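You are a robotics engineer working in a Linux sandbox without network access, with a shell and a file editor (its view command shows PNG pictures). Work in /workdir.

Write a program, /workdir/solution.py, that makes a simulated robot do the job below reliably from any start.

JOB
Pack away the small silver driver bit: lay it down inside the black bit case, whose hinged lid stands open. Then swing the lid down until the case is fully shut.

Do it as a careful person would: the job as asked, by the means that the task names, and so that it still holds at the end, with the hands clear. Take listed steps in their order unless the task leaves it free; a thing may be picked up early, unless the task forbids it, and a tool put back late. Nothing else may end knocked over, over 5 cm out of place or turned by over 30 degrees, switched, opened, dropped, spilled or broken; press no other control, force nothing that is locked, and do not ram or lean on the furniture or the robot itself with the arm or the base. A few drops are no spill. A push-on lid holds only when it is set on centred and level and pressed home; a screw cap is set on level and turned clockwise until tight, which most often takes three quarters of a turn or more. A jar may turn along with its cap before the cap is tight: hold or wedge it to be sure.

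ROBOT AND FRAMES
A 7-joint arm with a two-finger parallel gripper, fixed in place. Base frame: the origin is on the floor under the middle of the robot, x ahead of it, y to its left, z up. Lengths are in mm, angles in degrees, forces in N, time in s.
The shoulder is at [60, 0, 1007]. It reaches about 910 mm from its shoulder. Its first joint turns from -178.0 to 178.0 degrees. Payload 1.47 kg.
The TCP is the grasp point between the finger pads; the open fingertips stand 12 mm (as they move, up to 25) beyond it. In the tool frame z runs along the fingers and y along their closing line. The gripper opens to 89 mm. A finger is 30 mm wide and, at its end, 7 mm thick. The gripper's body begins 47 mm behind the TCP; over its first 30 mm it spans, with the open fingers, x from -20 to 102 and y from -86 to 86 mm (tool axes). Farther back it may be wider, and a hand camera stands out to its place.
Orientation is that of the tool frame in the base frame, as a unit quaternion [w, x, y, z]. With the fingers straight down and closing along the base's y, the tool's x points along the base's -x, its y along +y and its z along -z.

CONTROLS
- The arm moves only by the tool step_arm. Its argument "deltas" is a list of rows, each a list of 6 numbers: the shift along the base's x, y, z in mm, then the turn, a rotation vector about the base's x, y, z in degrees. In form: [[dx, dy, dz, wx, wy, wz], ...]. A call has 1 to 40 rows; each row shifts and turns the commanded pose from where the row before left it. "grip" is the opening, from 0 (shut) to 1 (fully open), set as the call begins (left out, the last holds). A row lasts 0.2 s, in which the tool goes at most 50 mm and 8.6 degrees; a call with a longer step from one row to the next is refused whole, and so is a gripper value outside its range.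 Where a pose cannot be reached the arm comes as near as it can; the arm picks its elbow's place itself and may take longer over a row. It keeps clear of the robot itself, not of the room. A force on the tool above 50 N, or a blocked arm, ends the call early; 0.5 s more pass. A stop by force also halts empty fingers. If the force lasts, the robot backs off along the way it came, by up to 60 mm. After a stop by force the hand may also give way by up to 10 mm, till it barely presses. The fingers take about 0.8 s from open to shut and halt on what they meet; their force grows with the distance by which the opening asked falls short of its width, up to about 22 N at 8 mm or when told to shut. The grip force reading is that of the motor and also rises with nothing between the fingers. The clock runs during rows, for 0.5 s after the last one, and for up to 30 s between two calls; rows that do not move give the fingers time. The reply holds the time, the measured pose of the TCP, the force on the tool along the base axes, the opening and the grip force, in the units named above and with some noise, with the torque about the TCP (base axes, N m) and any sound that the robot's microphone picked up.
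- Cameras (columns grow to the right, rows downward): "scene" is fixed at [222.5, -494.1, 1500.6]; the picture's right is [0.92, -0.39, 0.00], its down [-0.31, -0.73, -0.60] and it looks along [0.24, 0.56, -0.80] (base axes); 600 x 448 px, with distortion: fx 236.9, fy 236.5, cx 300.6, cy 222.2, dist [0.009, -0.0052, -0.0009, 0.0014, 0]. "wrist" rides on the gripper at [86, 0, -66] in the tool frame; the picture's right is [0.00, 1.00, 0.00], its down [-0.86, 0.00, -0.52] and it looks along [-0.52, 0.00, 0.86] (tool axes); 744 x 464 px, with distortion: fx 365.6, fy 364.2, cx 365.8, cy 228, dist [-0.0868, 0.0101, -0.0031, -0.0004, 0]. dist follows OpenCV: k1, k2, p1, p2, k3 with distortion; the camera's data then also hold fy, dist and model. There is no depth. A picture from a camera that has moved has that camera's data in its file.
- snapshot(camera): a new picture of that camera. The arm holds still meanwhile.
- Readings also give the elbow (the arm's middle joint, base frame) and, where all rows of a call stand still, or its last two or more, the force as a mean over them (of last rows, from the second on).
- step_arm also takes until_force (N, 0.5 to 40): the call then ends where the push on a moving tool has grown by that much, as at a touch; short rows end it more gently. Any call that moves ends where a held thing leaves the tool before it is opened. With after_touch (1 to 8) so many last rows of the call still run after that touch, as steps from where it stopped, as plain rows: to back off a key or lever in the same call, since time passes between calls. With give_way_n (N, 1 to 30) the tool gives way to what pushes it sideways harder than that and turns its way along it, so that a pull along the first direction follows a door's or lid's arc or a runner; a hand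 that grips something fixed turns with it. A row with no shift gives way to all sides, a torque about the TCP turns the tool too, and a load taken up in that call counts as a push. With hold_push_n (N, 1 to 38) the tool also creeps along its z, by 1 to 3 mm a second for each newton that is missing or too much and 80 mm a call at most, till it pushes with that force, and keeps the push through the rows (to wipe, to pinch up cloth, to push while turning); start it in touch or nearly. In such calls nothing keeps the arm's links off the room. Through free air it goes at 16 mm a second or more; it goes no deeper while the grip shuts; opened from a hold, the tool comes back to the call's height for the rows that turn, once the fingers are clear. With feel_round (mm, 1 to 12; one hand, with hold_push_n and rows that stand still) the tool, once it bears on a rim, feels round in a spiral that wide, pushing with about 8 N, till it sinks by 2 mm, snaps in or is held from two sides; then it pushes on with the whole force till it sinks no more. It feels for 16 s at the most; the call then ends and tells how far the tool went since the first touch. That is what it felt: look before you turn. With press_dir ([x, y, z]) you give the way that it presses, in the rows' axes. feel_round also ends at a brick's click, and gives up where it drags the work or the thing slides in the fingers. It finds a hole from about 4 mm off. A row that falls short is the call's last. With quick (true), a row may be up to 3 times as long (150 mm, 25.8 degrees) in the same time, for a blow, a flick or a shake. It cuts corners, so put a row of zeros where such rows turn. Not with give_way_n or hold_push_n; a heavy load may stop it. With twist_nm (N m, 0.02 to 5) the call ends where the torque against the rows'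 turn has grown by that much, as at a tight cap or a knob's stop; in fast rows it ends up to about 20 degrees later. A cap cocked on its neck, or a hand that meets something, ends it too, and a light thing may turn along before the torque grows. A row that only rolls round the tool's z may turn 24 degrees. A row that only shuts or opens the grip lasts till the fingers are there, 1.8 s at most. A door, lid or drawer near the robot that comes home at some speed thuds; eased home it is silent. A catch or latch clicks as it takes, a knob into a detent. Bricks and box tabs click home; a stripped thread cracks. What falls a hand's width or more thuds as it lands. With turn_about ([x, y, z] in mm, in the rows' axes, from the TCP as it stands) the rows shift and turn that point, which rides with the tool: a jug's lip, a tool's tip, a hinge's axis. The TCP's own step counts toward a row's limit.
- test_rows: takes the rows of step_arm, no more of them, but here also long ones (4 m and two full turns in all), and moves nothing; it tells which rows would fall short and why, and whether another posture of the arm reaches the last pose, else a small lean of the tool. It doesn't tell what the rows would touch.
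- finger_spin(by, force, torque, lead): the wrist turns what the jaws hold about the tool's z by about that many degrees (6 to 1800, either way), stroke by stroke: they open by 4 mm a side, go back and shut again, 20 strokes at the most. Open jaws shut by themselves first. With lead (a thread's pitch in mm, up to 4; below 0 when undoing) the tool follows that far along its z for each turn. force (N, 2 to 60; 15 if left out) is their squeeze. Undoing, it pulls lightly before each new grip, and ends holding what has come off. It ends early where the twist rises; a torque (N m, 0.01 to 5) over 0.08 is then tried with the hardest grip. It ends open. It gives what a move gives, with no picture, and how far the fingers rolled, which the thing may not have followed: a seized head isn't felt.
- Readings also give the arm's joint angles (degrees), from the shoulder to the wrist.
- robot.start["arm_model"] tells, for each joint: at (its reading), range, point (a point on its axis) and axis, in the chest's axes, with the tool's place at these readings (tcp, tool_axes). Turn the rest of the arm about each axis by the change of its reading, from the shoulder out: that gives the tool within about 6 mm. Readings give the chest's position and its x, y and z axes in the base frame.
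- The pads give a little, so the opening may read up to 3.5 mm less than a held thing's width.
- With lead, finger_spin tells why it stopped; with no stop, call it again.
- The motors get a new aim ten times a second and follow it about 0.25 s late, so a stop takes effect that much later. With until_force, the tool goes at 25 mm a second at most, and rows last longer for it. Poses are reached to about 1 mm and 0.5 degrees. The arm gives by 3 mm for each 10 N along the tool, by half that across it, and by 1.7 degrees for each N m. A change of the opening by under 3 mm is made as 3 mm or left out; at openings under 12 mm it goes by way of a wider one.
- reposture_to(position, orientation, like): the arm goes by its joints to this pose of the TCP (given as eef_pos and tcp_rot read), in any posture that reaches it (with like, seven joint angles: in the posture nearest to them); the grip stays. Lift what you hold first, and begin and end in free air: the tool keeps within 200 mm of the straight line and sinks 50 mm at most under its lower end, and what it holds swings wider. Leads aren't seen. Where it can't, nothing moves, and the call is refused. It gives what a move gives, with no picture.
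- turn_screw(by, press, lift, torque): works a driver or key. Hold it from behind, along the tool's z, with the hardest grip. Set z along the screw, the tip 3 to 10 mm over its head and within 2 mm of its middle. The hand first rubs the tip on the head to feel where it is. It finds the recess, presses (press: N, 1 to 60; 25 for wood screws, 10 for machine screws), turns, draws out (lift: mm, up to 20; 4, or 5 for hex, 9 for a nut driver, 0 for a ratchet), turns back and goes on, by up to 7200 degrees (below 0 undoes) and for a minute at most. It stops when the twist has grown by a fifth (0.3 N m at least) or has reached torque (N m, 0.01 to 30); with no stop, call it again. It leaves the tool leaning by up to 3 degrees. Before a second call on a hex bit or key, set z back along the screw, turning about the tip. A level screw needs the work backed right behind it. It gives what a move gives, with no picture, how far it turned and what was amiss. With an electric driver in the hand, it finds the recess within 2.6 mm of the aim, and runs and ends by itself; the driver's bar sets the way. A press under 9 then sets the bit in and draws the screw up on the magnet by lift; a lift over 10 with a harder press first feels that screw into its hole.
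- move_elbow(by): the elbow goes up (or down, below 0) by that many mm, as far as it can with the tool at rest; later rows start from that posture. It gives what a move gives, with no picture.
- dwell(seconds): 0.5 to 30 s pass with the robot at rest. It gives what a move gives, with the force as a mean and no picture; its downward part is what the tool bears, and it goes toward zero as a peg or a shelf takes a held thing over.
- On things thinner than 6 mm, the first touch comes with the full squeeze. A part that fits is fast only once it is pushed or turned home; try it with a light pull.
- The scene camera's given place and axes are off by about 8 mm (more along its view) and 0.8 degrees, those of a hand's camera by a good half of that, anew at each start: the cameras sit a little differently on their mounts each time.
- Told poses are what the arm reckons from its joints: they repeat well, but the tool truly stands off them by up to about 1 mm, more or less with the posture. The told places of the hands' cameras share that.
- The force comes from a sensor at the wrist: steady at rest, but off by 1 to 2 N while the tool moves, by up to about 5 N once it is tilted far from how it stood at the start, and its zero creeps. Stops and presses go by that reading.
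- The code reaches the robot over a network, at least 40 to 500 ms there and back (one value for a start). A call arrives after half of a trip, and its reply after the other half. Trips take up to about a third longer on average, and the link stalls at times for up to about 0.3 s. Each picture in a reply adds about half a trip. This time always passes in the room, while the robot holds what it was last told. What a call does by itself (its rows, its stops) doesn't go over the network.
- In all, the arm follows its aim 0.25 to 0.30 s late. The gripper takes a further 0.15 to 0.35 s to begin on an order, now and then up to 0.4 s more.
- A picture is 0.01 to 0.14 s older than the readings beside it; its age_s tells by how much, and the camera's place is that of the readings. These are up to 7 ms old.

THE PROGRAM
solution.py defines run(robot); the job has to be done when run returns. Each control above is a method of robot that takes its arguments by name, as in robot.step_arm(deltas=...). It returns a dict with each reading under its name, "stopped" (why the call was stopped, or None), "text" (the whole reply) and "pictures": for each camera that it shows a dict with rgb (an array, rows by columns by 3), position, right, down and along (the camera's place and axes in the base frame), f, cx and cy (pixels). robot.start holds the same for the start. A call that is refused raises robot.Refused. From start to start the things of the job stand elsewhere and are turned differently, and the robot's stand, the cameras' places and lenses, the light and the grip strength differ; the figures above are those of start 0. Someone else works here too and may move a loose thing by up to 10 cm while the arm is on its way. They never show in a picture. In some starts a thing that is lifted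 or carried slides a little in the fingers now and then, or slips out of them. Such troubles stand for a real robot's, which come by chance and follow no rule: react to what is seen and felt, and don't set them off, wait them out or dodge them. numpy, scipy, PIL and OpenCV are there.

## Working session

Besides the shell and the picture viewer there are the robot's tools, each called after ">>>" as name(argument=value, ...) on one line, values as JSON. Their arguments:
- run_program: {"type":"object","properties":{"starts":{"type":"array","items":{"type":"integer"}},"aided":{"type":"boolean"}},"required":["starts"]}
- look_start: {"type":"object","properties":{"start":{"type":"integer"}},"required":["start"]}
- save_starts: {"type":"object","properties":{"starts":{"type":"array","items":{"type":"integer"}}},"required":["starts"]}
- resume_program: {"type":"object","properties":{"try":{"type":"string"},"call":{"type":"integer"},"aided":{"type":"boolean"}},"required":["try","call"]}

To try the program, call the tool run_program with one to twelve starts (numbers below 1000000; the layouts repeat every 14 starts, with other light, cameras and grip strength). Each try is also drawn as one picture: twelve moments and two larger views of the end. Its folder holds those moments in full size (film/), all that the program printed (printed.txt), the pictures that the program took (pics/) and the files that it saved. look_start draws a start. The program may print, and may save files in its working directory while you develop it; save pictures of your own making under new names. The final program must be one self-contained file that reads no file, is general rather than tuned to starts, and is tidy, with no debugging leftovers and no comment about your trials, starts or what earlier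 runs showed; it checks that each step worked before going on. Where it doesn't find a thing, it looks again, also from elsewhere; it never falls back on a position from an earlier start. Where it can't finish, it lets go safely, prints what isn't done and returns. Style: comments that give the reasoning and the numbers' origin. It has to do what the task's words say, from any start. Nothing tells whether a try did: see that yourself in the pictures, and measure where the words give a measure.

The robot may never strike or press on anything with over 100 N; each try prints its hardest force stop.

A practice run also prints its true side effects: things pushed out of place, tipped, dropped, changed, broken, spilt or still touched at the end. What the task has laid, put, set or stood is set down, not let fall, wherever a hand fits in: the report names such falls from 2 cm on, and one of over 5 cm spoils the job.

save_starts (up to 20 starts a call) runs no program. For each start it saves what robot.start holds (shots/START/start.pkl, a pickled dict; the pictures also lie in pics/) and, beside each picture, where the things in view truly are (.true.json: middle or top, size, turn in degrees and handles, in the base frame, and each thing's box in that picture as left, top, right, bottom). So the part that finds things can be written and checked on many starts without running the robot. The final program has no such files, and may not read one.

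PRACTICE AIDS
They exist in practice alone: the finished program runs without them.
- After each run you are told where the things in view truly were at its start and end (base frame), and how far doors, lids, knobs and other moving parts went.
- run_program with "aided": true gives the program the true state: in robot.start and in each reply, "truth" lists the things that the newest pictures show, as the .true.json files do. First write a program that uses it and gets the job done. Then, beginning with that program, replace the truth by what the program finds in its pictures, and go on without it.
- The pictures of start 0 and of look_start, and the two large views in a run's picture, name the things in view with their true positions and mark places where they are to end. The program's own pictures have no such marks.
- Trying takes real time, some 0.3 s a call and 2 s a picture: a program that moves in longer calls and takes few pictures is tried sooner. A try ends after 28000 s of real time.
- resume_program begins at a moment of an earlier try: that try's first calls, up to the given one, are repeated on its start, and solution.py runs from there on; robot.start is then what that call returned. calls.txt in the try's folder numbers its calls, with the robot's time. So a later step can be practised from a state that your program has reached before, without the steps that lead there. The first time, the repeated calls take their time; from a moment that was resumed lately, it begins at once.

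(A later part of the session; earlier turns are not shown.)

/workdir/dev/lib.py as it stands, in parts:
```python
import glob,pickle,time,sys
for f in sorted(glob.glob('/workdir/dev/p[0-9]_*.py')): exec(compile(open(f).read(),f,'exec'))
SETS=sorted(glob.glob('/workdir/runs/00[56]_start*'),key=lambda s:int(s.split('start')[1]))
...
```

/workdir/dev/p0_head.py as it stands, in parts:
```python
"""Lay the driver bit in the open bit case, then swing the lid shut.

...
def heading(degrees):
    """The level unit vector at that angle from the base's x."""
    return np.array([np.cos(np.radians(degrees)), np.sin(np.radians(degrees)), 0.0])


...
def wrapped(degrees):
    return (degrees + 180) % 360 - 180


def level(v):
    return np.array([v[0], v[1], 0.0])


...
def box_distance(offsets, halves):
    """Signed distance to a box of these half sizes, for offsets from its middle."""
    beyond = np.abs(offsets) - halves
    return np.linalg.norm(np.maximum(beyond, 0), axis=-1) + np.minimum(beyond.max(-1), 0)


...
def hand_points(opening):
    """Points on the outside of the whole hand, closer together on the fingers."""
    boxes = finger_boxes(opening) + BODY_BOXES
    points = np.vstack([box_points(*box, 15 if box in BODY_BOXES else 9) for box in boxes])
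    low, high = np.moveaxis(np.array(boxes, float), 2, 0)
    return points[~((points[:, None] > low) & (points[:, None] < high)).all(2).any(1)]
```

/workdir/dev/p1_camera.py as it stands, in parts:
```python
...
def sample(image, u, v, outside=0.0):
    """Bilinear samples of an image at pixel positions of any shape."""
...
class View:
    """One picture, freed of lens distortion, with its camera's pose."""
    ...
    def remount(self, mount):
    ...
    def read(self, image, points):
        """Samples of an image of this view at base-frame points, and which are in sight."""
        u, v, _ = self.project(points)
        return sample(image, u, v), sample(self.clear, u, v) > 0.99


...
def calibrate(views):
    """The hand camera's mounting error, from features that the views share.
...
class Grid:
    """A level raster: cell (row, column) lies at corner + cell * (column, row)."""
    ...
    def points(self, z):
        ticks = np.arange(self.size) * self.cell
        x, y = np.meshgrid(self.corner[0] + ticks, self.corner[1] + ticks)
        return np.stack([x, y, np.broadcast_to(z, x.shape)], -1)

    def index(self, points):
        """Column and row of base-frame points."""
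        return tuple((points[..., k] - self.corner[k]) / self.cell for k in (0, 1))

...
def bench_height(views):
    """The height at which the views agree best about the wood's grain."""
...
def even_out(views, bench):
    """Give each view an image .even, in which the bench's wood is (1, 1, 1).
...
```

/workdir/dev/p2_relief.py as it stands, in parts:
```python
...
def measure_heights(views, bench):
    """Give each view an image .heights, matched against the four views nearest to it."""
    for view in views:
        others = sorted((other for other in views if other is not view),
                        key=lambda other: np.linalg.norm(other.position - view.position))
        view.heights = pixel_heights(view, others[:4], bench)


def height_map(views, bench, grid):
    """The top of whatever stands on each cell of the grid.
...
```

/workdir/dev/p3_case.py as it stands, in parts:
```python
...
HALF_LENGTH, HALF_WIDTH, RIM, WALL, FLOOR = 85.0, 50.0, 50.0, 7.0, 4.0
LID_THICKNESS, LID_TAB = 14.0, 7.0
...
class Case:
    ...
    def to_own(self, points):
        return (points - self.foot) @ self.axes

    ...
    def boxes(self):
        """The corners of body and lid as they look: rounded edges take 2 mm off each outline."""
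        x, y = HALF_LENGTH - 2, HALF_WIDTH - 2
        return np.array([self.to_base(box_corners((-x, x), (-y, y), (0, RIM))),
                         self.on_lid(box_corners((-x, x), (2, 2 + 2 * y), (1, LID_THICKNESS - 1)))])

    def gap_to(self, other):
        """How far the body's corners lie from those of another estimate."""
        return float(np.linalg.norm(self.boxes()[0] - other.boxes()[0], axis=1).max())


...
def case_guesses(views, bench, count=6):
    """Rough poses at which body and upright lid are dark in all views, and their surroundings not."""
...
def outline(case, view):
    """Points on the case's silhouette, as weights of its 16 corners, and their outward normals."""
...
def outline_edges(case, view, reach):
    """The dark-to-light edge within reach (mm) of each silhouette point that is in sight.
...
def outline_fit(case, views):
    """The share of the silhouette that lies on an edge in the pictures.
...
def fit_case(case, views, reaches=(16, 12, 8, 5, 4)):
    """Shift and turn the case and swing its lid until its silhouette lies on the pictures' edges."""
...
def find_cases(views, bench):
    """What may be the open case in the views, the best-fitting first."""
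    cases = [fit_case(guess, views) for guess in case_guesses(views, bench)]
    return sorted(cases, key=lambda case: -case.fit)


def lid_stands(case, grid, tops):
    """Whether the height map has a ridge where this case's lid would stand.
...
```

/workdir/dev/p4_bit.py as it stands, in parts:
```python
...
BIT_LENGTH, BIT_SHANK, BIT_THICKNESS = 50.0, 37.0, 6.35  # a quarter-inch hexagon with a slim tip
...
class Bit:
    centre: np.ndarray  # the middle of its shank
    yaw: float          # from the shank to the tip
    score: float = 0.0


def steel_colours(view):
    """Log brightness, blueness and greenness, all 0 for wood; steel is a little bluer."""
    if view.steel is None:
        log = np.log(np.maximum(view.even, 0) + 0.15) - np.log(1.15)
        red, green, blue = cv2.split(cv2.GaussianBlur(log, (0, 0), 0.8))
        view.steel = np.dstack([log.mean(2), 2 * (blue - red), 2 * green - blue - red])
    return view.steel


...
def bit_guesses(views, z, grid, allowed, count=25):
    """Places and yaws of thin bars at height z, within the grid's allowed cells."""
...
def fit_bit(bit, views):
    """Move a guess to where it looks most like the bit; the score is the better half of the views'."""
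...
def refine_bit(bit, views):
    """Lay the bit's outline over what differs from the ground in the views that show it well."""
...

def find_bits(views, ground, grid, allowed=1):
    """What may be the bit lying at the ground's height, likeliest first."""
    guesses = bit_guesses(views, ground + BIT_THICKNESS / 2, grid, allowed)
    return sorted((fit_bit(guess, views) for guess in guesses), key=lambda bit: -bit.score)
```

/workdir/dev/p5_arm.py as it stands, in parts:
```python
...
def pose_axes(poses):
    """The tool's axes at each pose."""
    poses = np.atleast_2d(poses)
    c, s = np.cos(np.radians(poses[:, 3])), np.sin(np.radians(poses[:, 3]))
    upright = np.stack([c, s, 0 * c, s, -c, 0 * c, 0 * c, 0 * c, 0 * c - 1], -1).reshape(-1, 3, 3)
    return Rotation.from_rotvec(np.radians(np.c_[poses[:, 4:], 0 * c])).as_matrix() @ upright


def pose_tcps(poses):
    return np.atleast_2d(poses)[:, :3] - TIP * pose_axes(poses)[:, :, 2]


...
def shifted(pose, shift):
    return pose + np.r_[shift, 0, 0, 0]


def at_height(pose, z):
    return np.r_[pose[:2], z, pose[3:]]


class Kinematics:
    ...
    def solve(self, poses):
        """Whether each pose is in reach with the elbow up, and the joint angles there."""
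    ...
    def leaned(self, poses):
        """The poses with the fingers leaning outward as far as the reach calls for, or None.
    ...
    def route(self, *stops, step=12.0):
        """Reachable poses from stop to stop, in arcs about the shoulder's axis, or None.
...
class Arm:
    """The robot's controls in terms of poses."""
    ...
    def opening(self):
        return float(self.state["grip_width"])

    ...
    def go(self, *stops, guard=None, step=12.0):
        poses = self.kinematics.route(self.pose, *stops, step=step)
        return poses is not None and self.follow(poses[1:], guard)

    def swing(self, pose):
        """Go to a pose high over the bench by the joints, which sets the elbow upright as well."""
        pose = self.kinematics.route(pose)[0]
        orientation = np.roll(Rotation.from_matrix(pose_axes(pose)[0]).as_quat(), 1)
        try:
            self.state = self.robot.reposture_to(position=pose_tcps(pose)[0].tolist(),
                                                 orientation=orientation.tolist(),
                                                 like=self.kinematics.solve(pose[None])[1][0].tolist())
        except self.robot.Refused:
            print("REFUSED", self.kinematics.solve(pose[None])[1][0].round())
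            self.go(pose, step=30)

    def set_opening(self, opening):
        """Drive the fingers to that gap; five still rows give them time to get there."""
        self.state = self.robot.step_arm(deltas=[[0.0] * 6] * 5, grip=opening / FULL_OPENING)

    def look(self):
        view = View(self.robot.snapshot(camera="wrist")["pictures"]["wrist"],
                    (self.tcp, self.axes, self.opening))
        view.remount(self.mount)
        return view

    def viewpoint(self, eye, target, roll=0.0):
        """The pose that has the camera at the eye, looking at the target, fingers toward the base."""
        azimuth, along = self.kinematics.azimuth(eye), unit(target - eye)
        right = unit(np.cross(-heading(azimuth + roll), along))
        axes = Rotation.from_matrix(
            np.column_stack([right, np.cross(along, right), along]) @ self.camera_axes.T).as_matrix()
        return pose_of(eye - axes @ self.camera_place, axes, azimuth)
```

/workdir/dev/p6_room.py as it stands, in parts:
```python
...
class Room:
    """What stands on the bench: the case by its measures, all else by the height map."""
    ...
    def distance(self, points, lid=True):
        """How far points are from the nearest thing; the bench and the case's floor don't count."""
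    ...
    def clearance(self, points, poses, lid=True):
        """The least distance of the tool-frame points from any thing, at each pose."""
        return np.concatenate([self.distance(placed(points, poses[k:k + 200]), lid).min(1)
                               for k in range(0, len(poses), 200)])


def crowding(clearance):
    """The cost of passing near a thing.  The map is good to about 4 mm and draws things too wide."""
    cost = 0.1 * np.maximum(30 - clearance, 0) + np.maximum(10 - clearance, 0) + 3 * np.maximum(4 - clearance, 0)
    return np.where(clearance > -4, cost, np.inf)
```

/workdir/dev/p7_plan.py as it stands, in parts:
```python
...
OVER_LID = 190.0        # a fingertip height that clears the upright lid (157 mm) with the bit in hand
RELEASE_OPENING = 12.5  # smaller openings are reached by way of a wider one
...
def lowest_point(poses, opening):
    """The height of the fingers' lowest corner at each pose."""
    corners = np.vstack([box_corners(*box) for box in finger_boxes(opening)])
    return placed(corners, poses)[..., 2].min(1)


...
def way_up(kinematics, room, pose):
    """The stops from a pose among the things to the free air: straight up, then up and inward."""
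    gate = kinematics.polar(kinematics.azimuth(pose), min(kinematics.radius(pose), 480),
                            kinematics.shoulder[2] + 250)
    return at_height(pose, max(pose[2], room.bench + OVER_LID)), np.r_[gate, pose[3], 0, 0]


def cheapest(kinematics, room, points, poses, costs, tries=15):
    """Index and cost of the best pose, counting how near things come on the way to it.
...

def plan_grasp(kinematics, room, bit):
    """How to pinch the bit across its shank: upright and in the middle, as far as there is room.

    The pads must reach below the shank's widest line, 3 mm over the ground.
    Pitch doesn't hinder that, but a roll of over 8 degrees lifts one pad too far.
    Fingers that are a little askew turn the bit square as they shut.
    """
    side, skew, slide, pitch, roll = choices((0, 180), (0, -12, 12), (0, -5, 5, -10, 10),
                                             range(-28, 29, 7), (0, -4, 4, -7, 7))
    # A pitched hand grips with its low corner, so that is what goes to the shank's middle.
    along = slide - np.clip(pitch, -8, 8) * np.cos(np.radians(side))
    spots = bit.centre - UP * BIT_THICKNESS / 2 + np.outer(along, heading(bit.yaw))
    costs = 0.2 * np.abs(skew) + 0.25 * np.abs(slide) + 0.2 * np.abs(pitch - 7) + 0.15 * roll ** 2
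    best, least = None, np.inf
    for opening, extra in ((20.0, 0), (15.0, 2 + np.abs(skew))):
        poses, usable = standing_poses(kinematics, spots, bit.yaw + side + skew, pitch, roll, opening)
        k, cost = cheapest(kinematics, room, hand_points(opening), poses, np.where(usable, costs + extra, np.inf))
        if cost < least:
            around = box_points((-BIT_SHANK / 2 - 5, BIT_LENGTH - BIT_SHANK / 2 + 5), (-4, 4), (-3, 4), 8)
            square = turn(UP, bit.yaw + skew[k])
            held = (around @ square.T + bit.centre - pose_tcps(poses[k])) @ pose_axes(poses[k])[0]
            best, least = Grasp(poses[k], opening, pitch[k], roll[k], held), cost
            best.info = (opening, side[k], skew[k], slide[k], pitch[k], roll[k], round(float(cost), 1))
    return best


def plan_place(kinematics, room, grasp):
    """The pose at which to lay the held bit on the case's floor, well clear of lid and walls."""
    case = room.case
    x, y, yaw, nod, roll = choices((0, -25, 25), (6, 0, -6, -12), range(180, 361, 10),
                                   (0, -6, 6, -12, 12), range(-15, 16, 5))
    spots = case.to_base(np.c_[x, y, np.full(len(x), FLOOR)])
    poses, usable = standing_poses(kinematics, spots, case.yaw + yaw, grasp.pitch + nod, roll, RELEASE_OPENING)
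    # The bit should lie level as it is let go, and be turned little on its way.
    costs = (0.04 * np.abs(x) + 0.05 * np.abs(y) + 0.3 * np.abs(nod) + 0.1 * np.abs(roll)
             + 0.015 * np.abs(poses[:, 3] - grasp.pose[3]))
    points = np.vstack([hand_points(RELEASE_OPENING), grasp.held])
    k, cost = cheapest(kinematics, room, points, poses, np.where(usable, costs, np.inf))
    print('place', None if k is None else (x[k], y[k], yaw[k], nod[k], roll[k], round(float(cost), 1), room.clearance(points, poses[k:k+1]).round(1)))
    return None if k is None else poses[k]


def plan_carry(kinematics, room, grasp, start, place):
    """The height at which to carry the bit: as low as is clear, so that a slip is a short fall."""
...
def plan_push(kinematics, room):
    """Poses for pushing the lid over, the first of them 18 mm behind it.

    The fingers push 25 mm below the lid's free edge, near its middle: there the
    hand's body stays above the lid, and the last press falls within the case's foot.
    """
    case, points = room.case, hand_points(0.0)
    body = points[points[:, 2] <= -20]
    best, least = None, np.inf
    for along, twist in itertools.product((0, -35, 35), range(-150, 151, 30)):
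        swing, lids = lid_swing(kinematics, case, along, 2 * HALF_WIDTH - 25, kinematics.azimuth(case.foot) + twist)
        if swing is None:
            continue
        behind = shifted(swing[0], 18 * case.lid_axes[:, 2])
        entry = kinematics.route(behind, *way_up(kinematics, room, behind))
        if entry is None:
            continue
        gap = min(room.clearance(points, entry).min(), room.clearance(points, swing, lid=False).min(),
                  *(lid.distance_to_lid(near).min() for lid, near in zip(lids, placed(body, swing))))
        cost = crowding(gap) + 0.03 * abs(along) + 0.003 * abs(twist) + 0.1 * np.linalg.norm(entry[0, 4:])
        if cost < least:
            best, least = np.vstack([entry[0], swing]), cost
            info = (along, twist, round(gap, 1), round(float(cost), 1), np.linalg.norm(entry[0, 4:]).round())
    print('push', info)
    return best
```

```bash
cd /workdir/dev; cp -r /workdir/dev /tmp/dev_backup1; python - <<'E'
import re
def sub(f,a,b):
    s=open(f).read(); assert s.count(a)==1,(f,a,s.count(a)); open(f,'w').write(s.replace(a,b))
# case
sub('p3_case.py','''        """How far the body's corners lie from those of another estimate."""
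        return float(np.linalg.norm(self.boxes()[0] - other.boxes()[0], axis=1).max())
''','''        """How far the corners lie from those of another estimate."""
        return float(np.linalg.norm(self.boxes() - other.boxes(), axis=-1).max())

    def holds(self, points):
        """Whether points lie over the case's floor."""
        return box_distance(self.to_own(points)[..., :2], (HALF_LENGTH, HALF_WIDTH)) < -WALL
''')
sub('p3_case.py','''    cases = [fit_case(guess, views) for guess in case_guesses(views, bench)]
    return sorted(cases, key=lambda case: -case.fit)
''','''    cases = sorted((fit_case(guess, views) for guess in case_guesses(views, bench)), key=lambda case: -case.fit)
    # The lid stays put from about 65 to 105 degrees, and one fit swings it by 8 at most.
    cases += [fit_case(replace(case, lid=lid), views) for case in cases[:2] for lid in (70, 80, 101)]
    return sorted(cases, key=lambda case: -case.fit)
''')
sub('p4_bit.py','''    score: float = 0.0

''','''    score: float = 0.0

    @property
    def ends(self):
        return self.centre + np.outer((-BIT_SHANK / 2, BIT_LENGTH - BIT_SHANK / 2), heading(self.yaw))

    def gap_to(self, other):
        """How far its ends lie from those of another sighting, whichever end is taken for the tip."""
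        return min(np.linalg.norm(self.ends - ends, axis=1).max() for ends in (other.ends, other.ends[::-1]))

''')
sub('p5_arm.py','''        pose = self.kinematics.route(pose)[0]
        orientation = np.roll(Rotation.from_matrix(pose_axes(pose)[0]).as_quat(), 1)
        try:
            self.state = self.robot.reposture_to(position=pose_tcps(pose)[0].tolist(),
                                                 orientation=orientation.tolist(),
                                                 like=self.kinematics.solve(pose[None])[1][0].tolist())
        except self.robot.Refused:
            print("REFUSED", self.kinematics.solve(pose[None])[1][0].round())
            self.go(pose, step=30)
''','''        goal = self.kinematics.leaned(pose[None])
        if goal is None:
            return False
        orientation = np.roll(Rotation.from_matrix(pose_axes(goal)[0]).as_quat(), 1)
        try:
            self.state = self.robot.reposture_to(position=pose_tcps(goal)[0].tolist(),
                                                 orientation=orientation.tolist(),
                                                 like=self.kinematics.solve(goal)[1][0].tolist())
        except self.robot.Refused:
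            return self.go(goal[0], step=30)
        return not self.state["stopped"]
''')
sub('p6_room.py','''

def crowding(''','''
    def hides(self, eye, points):
        """Whether a thing stands between the eye and any of the points."""
        return self.distance(np.linspace(points, np.broadcast_to(eye, points.shape), 80)).min() < 1


def crowding(''')
sub('p7_plan.py','def plan_grasp(kinematics, room, bit):','def plan_grasp(kinematics, room, bit, tried):')
sub('p7_plan.py','''        k, cost = cheapest(kinematics, room, hand_points(opening), poses, np.where(usable, costs + extra, np.inf))
''','''        for pose in tried:  # what didn't work once is tried again only if nothing else is as good
            extra = extra + 4 * (np.linalg.norm(poses - pose, axis=1) < 20)
        k, cost = cheapest(kinematics, room, hand_points(opening), poses, np.where(usable, costs + extra, np.inf))
''')
sub('p7_plan.py','''            best.info = (opening, side[k], skew[k], slide[k], pitch[k], roll[k], round(float(cost), 1))
''','''            LOG("grasp", opening, side[k], skew[k], slide[k], pitch[k], roll[k], cost)
''')
sub('p7_plan.py','''    print('place', None if k is None else (x[k], y[k], yaw[k], nod[k], roll[k], round(float(cost), 1), room.clearance(points, poses[k:k+1]).round(1)))
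''','''    LOG("place", *([] if k is None else (x[k], y[k], yaw[k], nod[k], roll[k], room.clearance(points, poses[k:k+1])[0])))
''')
sub('p7_plan.py','''    k, cost = cheapest(kinematics, room, points, poses, np.where(usable, costs, np.inf))
    LOG''','''    k, _ = cheapest(kinematics, room, points, poses, np.where(usable, costs, np.inf))
    LOG''')
sub('p7_plan.py','''            info = (along, twist, round(gap, 1), round(float(cost), 1), np.linalg.norm(entry[0, 4:]).round())
    print('push', info)
''','''            LOG("push", along, twist, gap, np.linalg.norm(entry[0, 4:]))
''')
E
cat > p8_job.py <<'E'


# ------------------------------------------------------------------- the job

class Setback(Exception):
    """A step didn't work, or things are no longer where they were seen."""


# The camera's stations over a spot: distance from the shoulder's axis, degrees to
# the side, and the picture's roll.  They span what the arm reaches at that height;
# turning the camera between pictures is what makes its mounting error show.
RING = ((600, 16, 30), (495, 14, 15), (470, 0, 0), (495, -14, -15), (600, -16, -30),
        (640, -5, -10), (640, 5, 10))
EYE_HEIGHT = 365.0  # over the shoulder: about as high as the arm holds the camera over the bench
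TRAVEL_GUARD, TOUCH = 6.0, 2.5  # N; the force reading is off by up to 2 N while moving
# Among a benchful of things, the bit scores about 0.8 and the likest other thing about
# 0.5.  Where there is little else to take for it, a lower score will do.
SURE, LIKELY = 0.6, 0.4
ATTEMPTS = 8


class Job:
    def __init__(self, robot):
        self.arm = Arm(robot)
        self.kinematics = self.arm.kinematics
        self.high_views = []     # the latest pictures from above, for calibration and the wood's colour
        self.bench = self.room = self.bit = self.grasp = None
        self.spot = None         # the middle of the next survey; None calls for a search
        self.touch_offset = 0.0  # by how much the bench feels higher than it looks
        self.doubted = []        # places at which a glance has missed what was expected
        self.tried = []          # the poses of earlier grasps
        self.laid = False

    # ---- looking from above

    def look_from(self, eye, target, roll):
        """A picture from high up; a station that is out of reach is drawn in toward the base."""
        inward = -heading(self.kinematics.azimuth(eye))
        for pull in range(0, 400, 20):
            pose = self.arm.viewpoint(eye + pull * inward, target, roll)
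            if self.kinematics.solve(pose[None])[0][0]:
                break
        self.arm.swing(pose)
        self.high_views = self.high_views[-13:] + [self.arm.look()]
        return self.high_views[-1]

    def gauge(self):
        """Even out the pictures from above.  Up to the first map, they also calibrate camera and bench."""
        if self.room is None:
            self.arm.mount = calibrate(self.high_views)
            for view in self.high_views:
                view.remount(self.arm.mount)
            self.bench = bench_height(self.high_views)
        even_out(self.high_views, self.bench)

    def ring(self, spot, stations=RING):
        azimuth, z = self.kinematics.azimuth(spot), self.kinematics.shoulder[2] + EYE_HEIGHT
        target = level(spot) + UP * self.bench - 30 * heading(azimuth)  # keeps the spot clear of the fingers
        views = [self.look_from(self.kinematics.polar(azimuth + side, radius, z), target, roll)
                 for radius, side, roll in stations]
        self.gauge()
        return views

    def search(self):
        """Sweep the camera round the robot, following the pale bench; gives the spot to survey."""
        arm, polar, shoulder = self.arm, self.kinematics.polar, self.kinematics.shoulder[2]
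        start = float(self.kinematics.azimuth(arm.tcp))
        arm.go(at_height(arm.pose, max(arm.pose[2], shoulder + 250)), step=30)
        arm.swing(np.r_[polar(start, 350, shoulder + 280), start, 0, 0])
        start, views = np.clip(start, -60, 60), {}
        while True:
            ends = [k for k in ((min(views) - 1, max(views) + 1) if views else (0,)) if abs(start + 20 * k) < 115]
            if not ends:
                raise Setback("the open case is nowhere to be seen")
            # The picture's right half looks on toward lower azimuths, its left half toward higher.
            k = ends[0] if len(ends) == 1 else max(
                ends, key=lambda k: np.array_split(views[k - np.sign(k)].grey, 2, axis=1)[k < 0].mean())
            near, far = ((500, 620), (570, 570))[k % 2]
            views[k] = self.look_from(polar(start + 20 * k, near, shoulder + EYE_HEIGHT),
                                      polar(start + 20 * k, far, shoulder - 90), 15 * (k % 3 - 1))
            if len(views) >= 5:
                self.gauge()
                recent = list(views.values())[-7:]
                cases = find_cases(recent, self.bench)
                if cases and cases[0].fit > 0.6:
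                    bit = best_bit(recent, self.bench, Grid(cases[0].foot, 350, 1.25), SURE)
                    return (cases[0].foot + bit.centre) / 2 if bit else cases[0].foot

    def search_bit(self):
        """Look for the bit over the case and to either side of it; gives the spot to survey."""
        foot = self.room.case.foot
        for side in (0, -20, 20, -45, 45):
            spot = self.kinematics.polar(self.kinematics.azimuth(foot) + side, self.kinematics.radius(foot), 0)
            bit = best_bit(self.ring(spot), self.bench, Grid(spot, 330, 1.25), SURE)
            if bit:
                return (foot + 2 * bit.centre) / 3
        return foot

    def survey(self):
        """Photograph the place of work afresh, map it, and find the case and the bit."""
        spot, self.spot = self.search() if self.spot is None else self.spot, None
        views = self.ring(spot)
        measure_heights(views, self.bench)
        grid = Grid(spot, 420, 3)
        tops = height_map(views, self.bench, grid)
        cases = [case for case in find_cases(views, self.bench) if case.fit > 0.5 and lid_stands(case, grid, tops)]
        if not cases:
            raise Setback("the open case isn't to be seen")
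        case = cases[0]
        self.room = Room(self.bench, grid, tops, case)
        fine = Grid(spot, 330, 1.25)
        cells = fine.points(0.0)
        bare = (sample(self.room.relief, *grid.index(cells)) < Room.LOW) & ~case.holds(cells)
        self.bit = best_bit(views, self.bench, fine, SURE, bare) or self.bit_in_case(views)
        self.spot = (case.foot + self.bit.centre) / 2 if self.bit else case.foot
        LOG("survey", self, views)
        if self.bit and not case.holds(self.bit.centre):
            self.laid = False
        if not (self.bit or self.holding or self.laid):
            self.spot = self.search_bit()
            raise Setback("the bit isn't to be seen")

    def bit_in_case(self, views):
        case = self.room.case
        grid = Grid(case.foot, 130, 0.8)
        return best_bit(views, self.bench + FLOOR, grid, LIKELY, case.holds(grid.points(0.0)))

    # ---- looking on the way

    def glance(self):
        """A picture from wherever the hand is."""
        view = self.arm.look()
        even_out(self.high_views + [view], self.bench)
        LOG("glance", self, [view])
        return view

    def doubt(self, place, reason):
        """A thing seems to have left its place.  If a survey finds it there still, that stands."""
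        if all(np.linalg.norm(place - earlier) > 8 for earlier in self.doubted):
            self.doubted.append(place)
            raise Setback(reason)

    def check_case(self, view):
        """See that case and lid are as surveyed, if the picture shows a good part of their outline."""
        case = self.room.case
        if len(outline_edges(case, view, 7)[0]) >= 40:
            seen = fit_case(case, [view], (8, 5, 4))
            LOG("case", seen.fit, seen.gap_to(case))
            if seen.fit < 0.33 or seen.gap_to(case) > 9:  # one picture places it to about 4 mm
                self.doubt(case.foot, "the case isn't as it was")

    def check_bit(self, view):
        """See that the bit is as surveyed, unless it is hidden; gives how far aside it shows."""
        bit = self.bit
        if self.room.hides(view.position, bit.ends + 2 * UP) or not view.read(view.clear, bit.centre[None])[1][0]:
            return None
        grid = Grid(bit.centre, 60, 0.8)
        near = np.linalg.norm(grid.points(bit.centre[2]) - bit.centre, axis=-1) < 15
        seen = best_bit([view], bit.centre[2] - BIT_THICKNESS / 2, grid, LIKELY, near)
        LOG("bit", *([seen.score, seen.gap_to(bit)] if seen else []))
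        if seen and seen.gap_to(bit) < 8:
            across = heading(bit.yaw + 90)
            return across * ((seen.centre - bit.centre) @ across)
        self.doubt(bit.centre, "the bit isn't where it was")
        return None

    # ---- moving

    @property
    def holding(self):
        # The shank is 6.4 to 7.3 mm wide and the pads give by up to 3.5 mm; empty fingers read 0.
        return self.grasp is not None and 2.0 < self.arm.opening < 9.0

    def travel(self, *stops):
        if not self.arm.go(*stops, guard=TRAVEL_GUARD):
            raise Setback("the hand was stopped on its way")

    def come_over(self, pose, opening=None):
        """From the free air to just over the things, above the pose."""
        over, gate = way_up(self.kinematics, self.room, pose)
        if not self.arm.swing(gate):
            raise Setback("the hand was stopped on its way")
        if opening is not None:
            self.arm.set_opening(opening)
        self.travel(over)

    def rise(self):
        """Straight up out of the things, then on into the free air.  True if it got there."""
        if self.arm.pose[2] > self.kinematics.shoulder[2] + 230:
            return True
        # A move ends early if the bit slips out, so it may take more than one.
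        return any(self.arm.go(*way_up(self.kinematics, self.room, self.arm.pose), step=20) for _ in range(3))

    def touch_down(self, pose, force=TOUCH):
        """Lower the fingers to the ground that the pose stands on; gives how far over the pose they stop."""
        self.arm.go(shifted(pose, -10 * UP), guard=force, step=5)
        return self.arm.pose[2] - pose[2] - self.touch_offset

    def release(self):
        self.arm.set_opening(RELEASE_OPENING)
        self.grasp = None

    # ---- the steps

    def pick_up(self, grasp):
        arm = self.arm
        self.tried.append(grasp.pose)
        self.come_over(grasp.pose, grasp.opening)
        view = self.glance()
        self.check_case(view)
        self.check_bit(view)
        self.travel(shifted(grasp.pose, 35 * UP))
        aside = self.check_bit(self.glance())
        if aside is not None:
            grasp.pose = shifted(grasp.pose, aside)
        self.travel(shifted(grasp.pose, 20 * UP))
        short = self.touch_down(grasp.pose)
        LOG("touch", short)
        if short > 4.5:  # the bench's height is seen to about 3 mm; on the bit they would stop 6 mm short
            raise Setback("the fingers were stopped short of the bench")
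        self.touch_offset += short
        # A slight press keeps the lower fingertip on the bench while it shuts.
        arm.go(shifted(arm.pose, -(1 + 0.25 * abs(grasp.roll)) * UP))
        arm.set_opening(0)
        self.grasp = grasp
        LOG("width", arm.opening)
        if not self.holding:
            arm.set_opening(grasp.opening)
            raise Setback("the fingers didn't get the bit")

    def carry(self, *stops):
        """Travel with the bit in hand."""
        arrived = self.arm.go(*stops, guard=TRAVEL_GUARD)
        if not (arrived and self.holding):
            raise Setback("the hand was stopped on its way" if self.holding else "the bit has slipped out")

    def lay_down(self, place):
        arm = self.arm
        if arm.pose[2] > self.bench + OVER_LID:
            self.come_over(place)
        else:
            z = plan_carry(self.kinematics, self.room, self.grasp, arm.pose, place)
            self.carry(at_height(arm.pose, z))
            self.check_case(self.glance())
            self.carry(at_height(place, z))
        self.check_case(self.glance())
        self.carry(shifted(place, 20 * UP))
        short = self.touch_down(place)
        if short > 6 and self.holding:  # the bit has tipped in the fingers: a firmer press levels it
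            short = self.touch_down(place, 8.0)
        LOG("lay", short, arm.opening)
        if not self.holding:
            raise Setback("the bit has slipped out")
        if short > 12:
            raise Setback("the bit was stopped short of the case's floor")
        self.release()
        self.laid = True
        views = []
        for z in (110, OVER_LID):
            self.travel(at_height(place, self.bench + z))
            views.append(self.glance())
        self.check_case(views[-1])
        if not self.bit_in_case(views):
            raise Setback("the bit doesn't show in the case")

    def pack_bit(self):
        grasp = self.grasp if self.holding else plan_grasp(self.kinematics, self.room, self.bit, self.tried)
        place = grasp and plan_place(self.kinematics, self.room, grasp)
        if place is not None:
            if not self.holding:
                self.pick_up(grasp)
            self.lay_down(place)
        elif self.holding or not self.room.case.holds(self.bit.centre):
            raise Setback("there is no room for the hand at the bit or in the case")
        else:  # it has slipped into the case, and lies too near a wall to be taken up and laid anew
            self.laid = True

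    def shut_lid(self):
        case = self.room.case
        push = plan_push(self.kinematics, self.room)
        if push is None:
            raise Setback("there is no room for the hand behind the lid")
        if not self.rise():
            raise Setback("the hand was stopped on its way")
        self.come_over(push[0], 0.0)
        self.check_case(self.glance())
        self.travel(*push)
        home = shifted(push[-1], (self.bench + RIM + LID_THICKNESS - lowest_point(push[-1], 0.0)[0]) * UP)
        # Where the fingers press, each degree that the lid stands open is 1.3 mm.
        for force in (8.0, 20.0):
            ajar = self.touch_down(home, force)
            LOG("lid", ajar)
            if ajar < 1.5:
                break
        if not self.rise() or not -4 < ajar < 1.5:
            raise Setback("the lid doesn't feel shut")
        views = self.ring(case.foot, RING[1:4:2])
        shut = fit_case(replace(case, lid=0.0), views, (12, 8))
        LOG("shut", shut.fit, outline_fit(case, views))
        if shut.fit < max(0.4, outline_fit(case, views)):
            raise Setback("the lid doesn't look shut")

    def attempt(self):
        """Take up the job from whatever state things are in."""
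        if self.room is not None:
            if not self.rise():
                raise Setback("the hand can't get clear")
            if not self.holding:
                self.arm.set_opening(FULL_OPENING)  # open fingers hide least of the picture
        self.survey()
        if not self.laid:
            self.pack_bit()
        self.shut_lid()

    def give_up(self):
        """Put a held bit back where it was taken from, and draw the hand clear."""
        if self.room is not None and self.rise() and self.holding:
            over, gate = way_up(self.kinematics, self.room, self.grasp.pose)
            self.arm.swing(gate)
            self.arm.go(over, shifted(self.grasp.pose, -5 * UP), guard=TRAVEL_GUARD)
            self.release()
            self.rise()


def run(robot):
    job = Job(robot)
    for _ in range(ATTEMPTS):
        try:
            job.attempt()
        except (Setback, robot.Refused) as setback:
            print(f"Setback: {setback}.")
        else:
            print("The bit lies in the case and the lid is shut.")
            return
    job.give_up()
    print("Not done: " + ("the bit is in the case, but the lid isn't known to be shut." if job.laid
                          else "the bit isn't packed away and the lid isn't shut."))
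E
python - <<'E'
def sub(f,a,b):
    s=open(f).read(); assert s.count(a)==1,(f,a,s.count(a)); open(f,'w').write(s.replace(a,b))
sub('p4_bit.py','''def find_bits(views, ground, grid, allowed=1):
    """What may be the bit lying at the ground's height, likeliest first."""
    guesses = bit_guesses(views, ground + BIT_THICKNESS / 2, grid, allowed)
    return sorted((fit_bit(guess, views) for guess in guesses), key=lambda bit: -bit.score)''',
'''def best_bit(views, ground, grid, least_score, allowed=1):
    """The likeliest bit lying at the ground's height in the grid's allowed cells, or None."""
    guesses = bit_guesses(views, ground + BIT_THICKNESS / 2, grid, allowed)
    bits = sorted((fit_bit(guess, views) for guess in guesses), key=lambda bit: -bit.score)
    LOG("scores", *[b.score for b in bits[:2]])
    return refine_bit(bits[0], views) if bits and bits[0].score > least_score else None''')
E
cat > devrun.py <<'E'
# dev wrapper: logs truth changes and stores views
import glob,pickle,time,os
_REC=[];_T={};_L=[]
_print=print
def flush():
    if _L: _print(' '.join(_L));_L.clear()
def print(*a): flush();_print(*a)
def LOG(tag,*a):
    if not(a and hasattr(a[0],'arm')):
        s=tag+'('+','.join('%.2g'%x if abs(x)<10 else '%.0f'%x for x in a)+')'
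        if tag in('grasp','push') and _L and _L[-1].startswith(tag): _L.pop()
        _L.append(s);return
    job,views=a
    rec=dict(tag=tag,truth=dict(_T),mount=job.arm.mount,bench=job.bench,case=job.room and vars(job.room.case),bit=job.bit and vars(job.bit))
    rec['views']=[(v._pic,v.hand,v.rgb.reshape(-1,3).mean(0)/v.even.reshape(-1,3).mean(0)) for v in views]
    _REC.append(rec)
    if tag=='survey' and 'bit case_in' in _T and job.room:
        tc=_T['bit case_in'];c=job.room.case;s='ERR case %.2f %s %.1f lid %.0f'%(c.fit,(c.foot[:2]-tc['top'][:2]).round(1),wrapped(c.yaw-tc['yaw']),c.lid)
        tb=_T.get('driver bit')
        if tb and job.bit: s+=' bit %s %.1f'%((job.bit.centre+6.5*heading(job.bit.yaw)-tb['centre'])[:2].round(1),wrapped(job.bit.yaw-tb['yaw']))
        _L.append(s)
for f in sorted(glob.glob('/workdir/dev/p[0-9]_*.py')): exec(compile(open(f).read(),f,'exec'))
np.set_printoptions(legacy='1.25',suppress=True)
_init=View.__init__
def _i(self,picture,hand=None): _init(self,picture,hand);self._pic=picture
View.__init__=_i
class Proxy:
    def __init__(s,r): s.r=r;s.start=r.start;s.Refused=r.Refused;s.n=0;s.p=None;s.t=0;s.w=0;s.note(r.start,'start')
    def note(s,r,name):
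        if 'eef_pos' in r: s.p=r['eef_pos'];s.t=r['clock'];s.w=r['grip_width']
        for l in (r.get('text') or '').split('\n'):
            if 'heard' in l or 'reach' in l: _L.append('[%d %s]'%(s.n,l[:150]))
        if r.get('stopped') and 'as was asked' not in r['stopped']: print('   [%d] STOP'%s.n,r['stopped'][:200],s.p)
        for t in r.get('truth') or []:
            k=t['name']+('_in' if 'top' in t else '')
            if k in ('battery pack','hinge') or 'centre' not in t: _T[k]=t;continue
            o=_T.get(k)
            if o and 'centre' in o and k not in('bit case lid',) and np.linalg.norm(np.subtract(o['centre'],t['centre']))>4:
                if k!='driver bit' or np.linalg.norm(np.subtract(t['centre'],s.p))>45: print('   [%d t=%s] MOVED'%(s.n,s.t),k,o['centre'],o.get('yaw'),'->',t['centre'],t.get('yaw'),'tcp',s.p)
            _T[k]=t
    def __getattr__(s,name):
        f=getattr(s.r,name)
        def g(**k):
            r=f(**k);s.n+=1;s.note(r,name);return r
        return g
_run=run
if os.path.exists('/workdir/dev/inject.py'): exec(open('/workdir/dev/inject.py').read())
def run(robot):
    try: _run(Proxy(robot))
    finally: flush();pickle.dump(_REC,open('rec.pkl','wb'))
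E
sed -i '1a def LOG(*a): pass' lib.py; python -c "exec(open('/workdir/dev/lib.py').read())"; df -h /workdir | tail -1; du -sh /workdir/runs
```

```text
/dev/vda        252G  2.4G   79G   3% /
861M	/workdir/runs
```

>>> run_program(starts=[109,110,111,112,113,117], aided=true)

```text
start 109: the program ran to its end; ended at 156 s after 59 calls; force stops 0; side effects: none; picture: runs/017_start109/film.png
truly, at the start (base frame, mm): driver bit middle [456.0, -520.0, 918.0], turned -114.0 degrees; bit case top [482.0, -372.0, 919.0], turned 48.0 degrees; bit case lid middle [440.0, -334.0, 1016.0], turned to 90.1 degrees (shut 0.0, open 105.0); spray trigger middle [238.0, -625.0, 1155.0], turned to -0.0 degrees (shut 0.0, open 20.0); spray bottle middle [211.0, -652.0, 1062.0], turned -135.0 degrees; battery pack middle [361.0, -561.0, 990.0], turned -140.0 degrees; pack four release button middle [392.0, -522.0, 948.0], slid to -0.0 (shut 0.0, open 4.0); battery pack middle [357.0, -562.0, 940.0], turned -131.0 degrees; bit case middle [482.0, -372.0, 940.0], turned 48.0 degrees
truly, at the end (base frame, mm): bit case lid middle [483.0, -372.0, 972.0], turned to -0.0 degrees (shut 0.0, open 105.0); spray trigger middle [238.0, -625.0, 1155.0], turned to -0.0 degrees (shut 0.0, open 20.0); pack five release button middle [402.0, -527.0, 982.0], slid to -0.0 (shut 0.0, open 4.0); battery pack middle [361.0, -561.0, 990.0], turned -140.0 degrees; bit case middle [483.0, -372.0, 940.0], turned 48.0 degrees; pack four release button middle [392.0, -522.0, 948.0], slid to -0.0 (shut 0.0, open 4.0); battery pack middle [357.0, -562.0, 940.0], turned -131.0 degrees; spray bottle middle [211.0, -652.0, 1062.0], turned -135.0 degrees; battery charger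 middle [563.0, -554.0, 944.0], turned -135.0 degrees
truly, parts that move: bit case lid turns from 0 (shut) to 105 (open) degrees: 90.1 at the start, -0 to 90.1 on the way, -0 at the end; spray trigger turns from 0 (shut) to 20 (open) degrees: -0 at the start, -0 to -0 on the way, -0 at the end; pack four release button slides from 0 (shut) to 4 (open) mm: -0 at the start, -0 to -0 on the way, -0 at the end; pack five release button slides from 0 (shut) to 4 (open) mm: -0 at the start, -0 to -0 on the way, -0 at the end; router switch slides from 0 (shut) to 12 (open) mm: 0 at the start, 0 to 0 on the way, 0 at the end; pack one release button slides from 0 (shut) to 4 (open) mm: -0 at the start, -0 to -0 on the way, -0 at the end
scores(0.8,0.49) scores(0.81,0.53) ERR case 0.66 [ 1.6 -0. ] -0.5 lid 91 bit [1.2 0.8] -1.2 grasp(20,180,0,0,14,-4,8.5) place(0,0,270,0,0,11) scores(0.87) bit(0.87,1.1) scores(0.53) bit(0.53,4.9) touch(0.86) width(6.5) case(0.59,2.4) lay(0.54,6.5) case(0.43,1.9) scores(0.83,0.31) push(0,0,18,0) case(0.4,7.3) [53 heard: click] lid(-0.22) shut(0.89,0.13)
The bit lies in the case and the lid is shut.

start 110: the program ran to its end; ended at 149 s after 59 calls; force stops 0; side effects: none; picture: runs/017_start110/film.png
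truly, at the start (base frame, mm): driver bit middle [447.0, -461.0, 918.0], turned -35.0 degrees; bit case top [549.0, -340.0, 919.0], turned -46.0 degrees; bit case lid middle [590.0, -300.0, 1016.0], turned to 90.1 degrees (shut 0.0, open 105.0); bit case middle [549.0, -340.0, 940.0], turned -46.0 degrees
truly, at the end (base frame, mm): bit case lid middle [549.0, -341.0, 972.0], turned to -0.0 degrees (shut 0.0, open 105.0); pack five release button middle [366.0, -492.0, 982.0], slid to -0.0 (shut 0.0, open 4.0); spray trigger middle [203.0, -589.0, 1155.0], turned to -0.0 degrees (shut 0.0, open 20.0); battery pack middle [326.0, -526.0, 990.0], turned -140.0 degrees; pack four release button middle [357.0, -487.0, 948.0], slid to -0.0 (shut 0.0, open 4.0); bit case middle [550.0, -340.0, 940.0], turned -46.0 degrees; battery pack middle [322.0, -527.0, 940.0], turned -131.0 degrees; battery charger middle [527.0, -519.0, 944.0], turned -135.0 degrees
truly, parts that move: bit case lid turns from 0 (shut) to 105 (open) degrees: 90.1 at the start, -0 to 90.1 on the way, -0 at the end; pack five release button slides from 0 (shut) to 4 (open) mm: -0 at the start, -0 to -0 on the way, -0 at the end; pack four release button slides from 0 (shut) to 4 (open) mm: -0 at the start, -0 to -0 on the way, -0 at the end; spray trigger turns from 0 (shut) to 20 (open) degrees: -0 at the start, -0 to -0 on the way, -0 at the end; router bit turns from 0 (shut) to 360 (open) degrees: 0 at the start, 0 to 0 on the way, 0 at the end; router switch slides from 0 (shut) to 12 (open) mm: 0 at the start, 0 to 0 on the way, 0 at the end; pack one release button slides from 0 (shut) to 4 (open) mm: -0 at the start, -0 to -0 on the way, -0 at the end; fixings box latch turns from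 0 (shut) to 100 (open) degrees: 0 at the start, 0 to 0 on the way, 0 at the end
scores(0.91,0.48) scores(0.88,0.51) ERR case 0.89 [-0.6  0.3] 0.3 lid 90 bit [-0.3  0.6] -0.2 grasp(20,0,0,0,7,0,1.7) place(0,6,300,6,0,8.4) scores(0.9) bit(0.9,0.42) scores(0.78) bit(0.78,3.8) touch(0.97) width(6.4) case(0.9,4.2) lay(1.4,6.4) case(0.89,1.9) scores(0.77,0.42) push(0,0,17,0) case(0.64,0.84) [53 heard: click] lid(-0.72) shut(0.82,0.27)
The bit lies in the case and the lid is shut.

start 111: the program ran to its end; ended at 167 s after 59 calls; force stops 0; side effects: none; picture: runs/017_start111/film.png
truly, at the start (base frame, mm): driver bit middle [337.0, -402.0, 918.0], turned -17.0 degrees; bit case top [492.0, -314.0, 919.0], turned -121.0 degrees; bit case lid middle [540.0, -343.0, 1016.0], turned to 90.0 degrees (shut 0.0, open 105.0); spray trigger middle [203.0, -589.0, 1155.0], turned to -0.0 degrees (shut 0.0, open 20.0); battery pack middle [326.0, -526.0, 990.0], turned -140.0 degrees; pack five release button middle [366.0, -492.0, 982.0], slid to -0.0 (shut 0.0, open 4.0)
truly, at the end (base frame, mm): bit case lid middle [492.0, -314.0, 972.0], turned to -0.0 degrees (shut 0.0, open 105.0); pack five release button middle [366.0, -492.0, 982.0], slid to -0.0 (shut 0.0, open 4.0); spray trigger middle [203.0, -589.0, 1155.0], turned to -0.0 degrees (shut 0.0, open 20.0); battery pack middle [326.0, -526.0, 990.0], turned -140.0 degrees; bit case middle [492.0, -314.0, 940.0], turned -121.0 degrees; pack four release button middle [357.0, -487.0, 948.0], slid to -0.0 (shut 0.0, open 4.0); battery pack middle [322.0, -527.0, 940.0], turned -131.0 degrees; battery charger middle [527.0, -519.0, 944.0], turned -135.0 degrees; spray bottle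 middle [175.0, -617.0, 1062.0], turned -135.0 degrees
truly, parts that move: bit case lid turns from 0 (shut) to 105 (open) degrees: 90 at the start, -0 to 90 on the way, -0 at the end; spray trigger turns from 0 (shut) to 20 (open) degrees: -0 at the start, -0 to -0 on the way, -0 at the end; pack five release button slides from 0 (shut) to 4 (open) mm: -0 at the start, -0 to -0 on the way, -0 at the end; pack four release button slides from 0 (shut) to 4 (open) mm: -0 at the start, -0 to -0 on the way, -0 at the end; router switch slides from 0 (shut) to 12 (open) mm: 0 at the start, 0 to 0 on the way, 0 at the end; pack one release button slides from 0 (shut) to 4 (open) mm: -0 at the start, -0 to -0 on the way, -0 at the end; router bit turns from 0 (shut) to 360 (open) degrees: 0 at the start, 0 to 0 on the way, 0 at the end
scores(0.79,0.49) scores(0.8,0.45) ERR case 0.94 [-1.6  0.8] -0.0 lid 91 bit [-0.4  0.2] -1.5 grasp(20,180,0,0,7,0,1.7) place(0,0,280,6,0,11) case(0.87,0.79) scores(0.89) bit(0.89,0.57) scores(0.89,0) bit(0.89,0.63) touch(1.2) width(6.4) case(0.95,0.88) lay(0.66,6.4) case(0.87,0.42) scores(0.65,0.54) push(0,0,17,0) case(0.67,2.7) [53 heard: click] lid(-0.54) shut(0.92,0.48)
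The bit lies in the case and the lid is shut.

start 112: the program ran to its end; ended at 156 s after 59 calls; force stops 0; side effects: none; picture: runs/017_start112/film.png
truly, at the start (base frame, mm): driver bit middle [582.0, -453.0, 918.0], turned 85.0 degrees; bit case top [490.0, -371.0, 919.0], turned 37.0 degrees; bit case lid middle [456.0, -326.0, 1016.0], turned to 90.1 degrees (shut 0.0, open 105.0); spray trigger middle [167.0, -625.0, 1155.0], turned to -0.0 degrees (shut 0.0, open 20.0); battery pack middle [290.0, -561.0, 990.0], turned -140.0 degrees; pack five release button middle [331.0, -527.0, 982.0], slid to -0.0 (shut 0.0, open 4.0); pack four release button middle [321.0, -522.0, 948.0], slid to -0.0 (shut 0.0, open 4.0); spray bottle middle [140.0, -652.0, 1062.0], turned -135.0 degrees; battery pack middle [286.0, -562.0, 940.0], turned -131.0 degrees; bit case middle [490.0, -371.0, 940.0], turned 37.0 degrees; battery charger middle [492.0, -554.0, 944.0], turned -135.0 degrees
truly, at the end (base frame, mm): bit case lid middle [491.0, -372.0, 972.0], turned to -0.0 degrees (shut 0.0, open 105.0); pack five release button middle [331.0, -527.0, 982.0], slid to -0.0 (shut 0.0, open 4.0); spray trigger middle [167.0, -625.0, 1155.0], turned to -0.0 degrees (shut 0.0, open 20.0); battery pack middle [290.0, -561.0, 990.0], turned -140.0 degrees; bit case middle [491.0, -372.0, 940.0], turned 37.0 degrees; pack four release button middle [321.0, -522.0, 948.0], slid to -0.0 (shut 0.0, open 4.0); battery pack middle [286.0, -562.0, 940.0], turned -131.0 degrees; battery charger middle [492.0, -554.0, 944.0], turned -135.0 degrees
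truly, parts that move: bit case lid turns from 0 (shut) to 105 (open) degrees: 90.1 at the start, -0 to 90.2 on the way, -0 at the end; spray trigger turns from 0 (shut) to 20 (open) degrees: -0 at the start, -0 to -0 on the way, -0 at the end; pack five release button slides from 0 (shut) to 4 (open) mm: -0 at the start, -0 to -0 on the way, -0 at the end; pack four release button slides from 0 (shut) to 4 (open) mm: -0 at the start, -0 to -0 on the way, -0 at the end; router bit turns from 0 (shut) to 360 (open) degrees: 0 at the start, 0 to 0 on the way, 0 at the end; pack one release button slides from 0 (shut) to 4 (open) mm: -0 at the start, -0 to -0 on the way, -0 at the end; router switch slides from 0 (shut) to 12 (open) mm: 0 at the start, 0 to 0 on the way, 0 at the end
scores(0.92,0.51) scores(0.87,0.49) ERR case 0.81 [-0.5 -0.7] -0.4 lid 91 bit [-0.7 -0.2] -1.0 grasp(20,0,0,0,7,0,1.1) place(0,6,300,6,0,8.4) scores(0.94) bit(0.94,1) scores(0.81) bit(0.81,3) touch(0.98) width(6.4) case(0.58,1.8) lay(0.54,6.4) case(0.5,2) scores(0.72,0.46) push(0,0,18,0) case(0.73,1.2) [53 heard: click] lid(-0.54) shut(0.87,0.13)
The bit lies in the case and the lid is shut.

start 113: the program ran to its end; ended at 157 s after 59 calls; force stops 0; side effects: none; picture: runs/017_start113/film.png
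truly, at the start (base frame, mm): driver bit middle [423.0, -462.0, 918.0], turned -7.0 degrees; bit case top [517.0, -375.0, 919.0], turned -23.0 degrees; bit case lid middle [539.0, -323.0, 1016.0], turned to 90.1 degrees (shut 0.0, open 105.0); spray trigger middle [238.0, -625.0, 1155.0], turned to -0.0 degrees (shut 0.0, open 20.0); battery pack middle [361.0, -561.0, 990.0], turned -140.0 degrees; pack five release button middle [402.0, -527.0, 982.0], slid to -0.0 (shut 0.0, open 4.0)
truly, at the end (base frame, mm): bit case lid middle [517.0, -376.0, 972.0], turned to -0.0 degrees (shut 0.0, open 105.0); spray trigger middle [238.0, -625.0, 1155.0], turned to -0.0 degrees (shut 0.0, open 20.0); pack five release button middle [402.0, -527.0, 982.0], slid to -0.0 (shut 0.0, open 4.0); battery pack middle [361.0, -561.0, 990.0], turned -140.0 degrees; pack four release button middle [392.0, -522.0, 948.0], slid to -0.0 (shut 0.0, open 4.0); bit case middle [517.0, -375.0, 940.0], turned -23.0 degrees; battery pack middle [357.0, -562.0, 940.0], turned -131.0 degrees; spray bottle middle [211.0, -652.0, 1062.0], turned -135.0 degrees; battery charger middle [563.0, -554.0, 944.0], turned -135.0 degrees
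truly, parts that move: bit case lid turns from 0 (shut) to 105 (open) degrees: 90.1 at the start, -0 to 90.1 on the way, -0 at the end; spray trigger turns from 0 (shut) to 20 (open) degrees: -0 at the start, -0 to -0 on the way, -0 at the end; pack five release button slides from 0 (shut) to 4 (open) mm: -0 at the start, -0 to -0 on the way, -0 at the end; pack four release button slides from 0 (shut) to 4 (open) mm: -0 at the start, -0 to -0 on the way, -0 at the end; router switch slides from 0 (shut) to 12 (open) mm: 0 at the start, 0 to 0 on the way, 0 at the end; pack one release button slides from 0 (shut) to 4 (open) mm: -0 at the start, -0 to -0 on the way, -0 at the end; router bit turns from 0 (shut) to 360 (open) degrees: 0 at the start, 0 to 0 on the way, 0 at the end
scores(0.89,0.51) scores(0.85,0.59) ERR case 0.81 [ 0.5 -1.4] -0.1 lid 90 bit [ 0.8 -0.8] 0.2 grasp(20,0,12,5,14,0,8.2) place(0,6,290,0,0,9.8) scores(0.88) bit(0.88,0.38) scores(0.79) bit(0.79,4.9) touch(0.93) width(7.3) case(0.87,3.1) lay(-0.55,7.3) case(0.71,4.3) scores(0.85,0.44) push(0,0,17,0) case(0.68,1.9) [53 heard: click] lid(-0.58) shut(0.9,0.36)
The bit lies in the case and the lid is shut.

start 117: the program ran to its end; ended at 155 s after 59 calls; force stops 0; side effects: none; picture: runs/017_start117/film.png
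truly, at the start (base frame, mm): driver bit middle [468.0, -451.0, 918.0], turned 156.0 degrees; bit case top [523.0, -293.0, 919.0], turned -69.0 degrees; bit case lid middle [575.0, -273.0, 1016.0], turned to 90.1 degrees (shut 0.0, open 105.0); pack five release button middle [366.0, -492.0, 982.0], slid to -0.0 (shut 0.0, open 4.0); bit case middle [523.0, -293.0, 940.0], turned -69.0 degrees; battery pack middle [326.0, -526.0, 990.0], turned -140.0 degrees; pack four release button middle [357.0, -487.0, 948.0], slid to -0.0 (shut 0.0, open 4.0); spray trigger middle [203.0, -589.0, 1155.0], turned to -0.0 degrees (shut 0.0, open 20.0); battery pack middle [322.0, -527.0, 940.0], turned -131.0 degrees; battery charger middle [527.0, -519.0, 944.0], turned -135.0 degrees; spray bottle middle [175.0, -617.0, 1062.0], turned -135.0 degrees; timber wedge middle [705.0, -200.0, 944.0], turned -131.0 degrees
truly, at the end (base frame, mm): bit case lid middle [522.0, -294.0, 972.0], turned to -0.0 degrees (shut 0.0, open 105.0); pack five release button middle [366.0, -492.0, 982.0], slid to -0.0 (shut 0.0, open 4.0); spray trigger middle [203.0, -589.0, 1155.0], turned to -0.0 degrees (shut 0.0, open 20.0); bit case middle [523.0, -294.0, 940.0], turned -69.0 degrees; battery pack middle [326.0, -526.0, 990.0], turned -140.0 degrees; pack four release button middle [357.0, -487.0, 948.0], slid to -0.0 (shut 0.0, open 4.0); battery pack middle [322.0, -527.0, 940.0], turned -131.0 degrees; battery charger middle [527.0, -519.0, 944.0], turned -135.0 degrees
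truly, parts that move: bit case lid turns from 0 (shut) to 105 (open) degrees: 90.1 at the start, -0 to 90.1 on the way, -0 at the end; pack five release button slides from 0 (shut) to 4 (open) mm: -0 at the start, -0 to -0 on the way, -0 at the end; pack four release button slides from 0 (shut) to 4 (open) mm: -0 at the start, -0 to -0 on the way, -0 at the end; spray trigger turns from 0 (shut) to 20 (open) degrees: -0 at the start, -0 to -0 on the way, -0 at the end; pack one release button slides from 0 (shut) to 4 (open) mm: -0 at the start, -0 to -0 on the way, -0 at the end; router switch slides from 0 (shut) to 12 (open) mm: 0 at the start, 0 to 0 on the way, 0 at the end; fixings box latch turns from 0 (shut) to 100 (open) degrees: 0 at the start, 0 to 0 on the way, 0 at the end
scores(0.82,0.51) scores(0.84,0.49) ERR case 0.82 [-1.5 -0.9] 0.5 lid 90 bit [0.3 0.5] 0.0 grasp(20,0,0,10,7,0,4.4) place(0,0,260,0,-10,9) case(0.89,2.5) scores(0.9) bit(0.9,0.59) scores(0.84) bit(0.84,2.6) touch(0.96) width(6.4) case(0.96,2.3) lay(-1.4,6.4) case(0.94,1.1) scores(0.73,0.39) push(0,0,18,0) case(0.57,2.6) [53 heard: click] lid(-0.72) shut(0.82,0.27)
The bit lies in the case and the lid is shut.
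```

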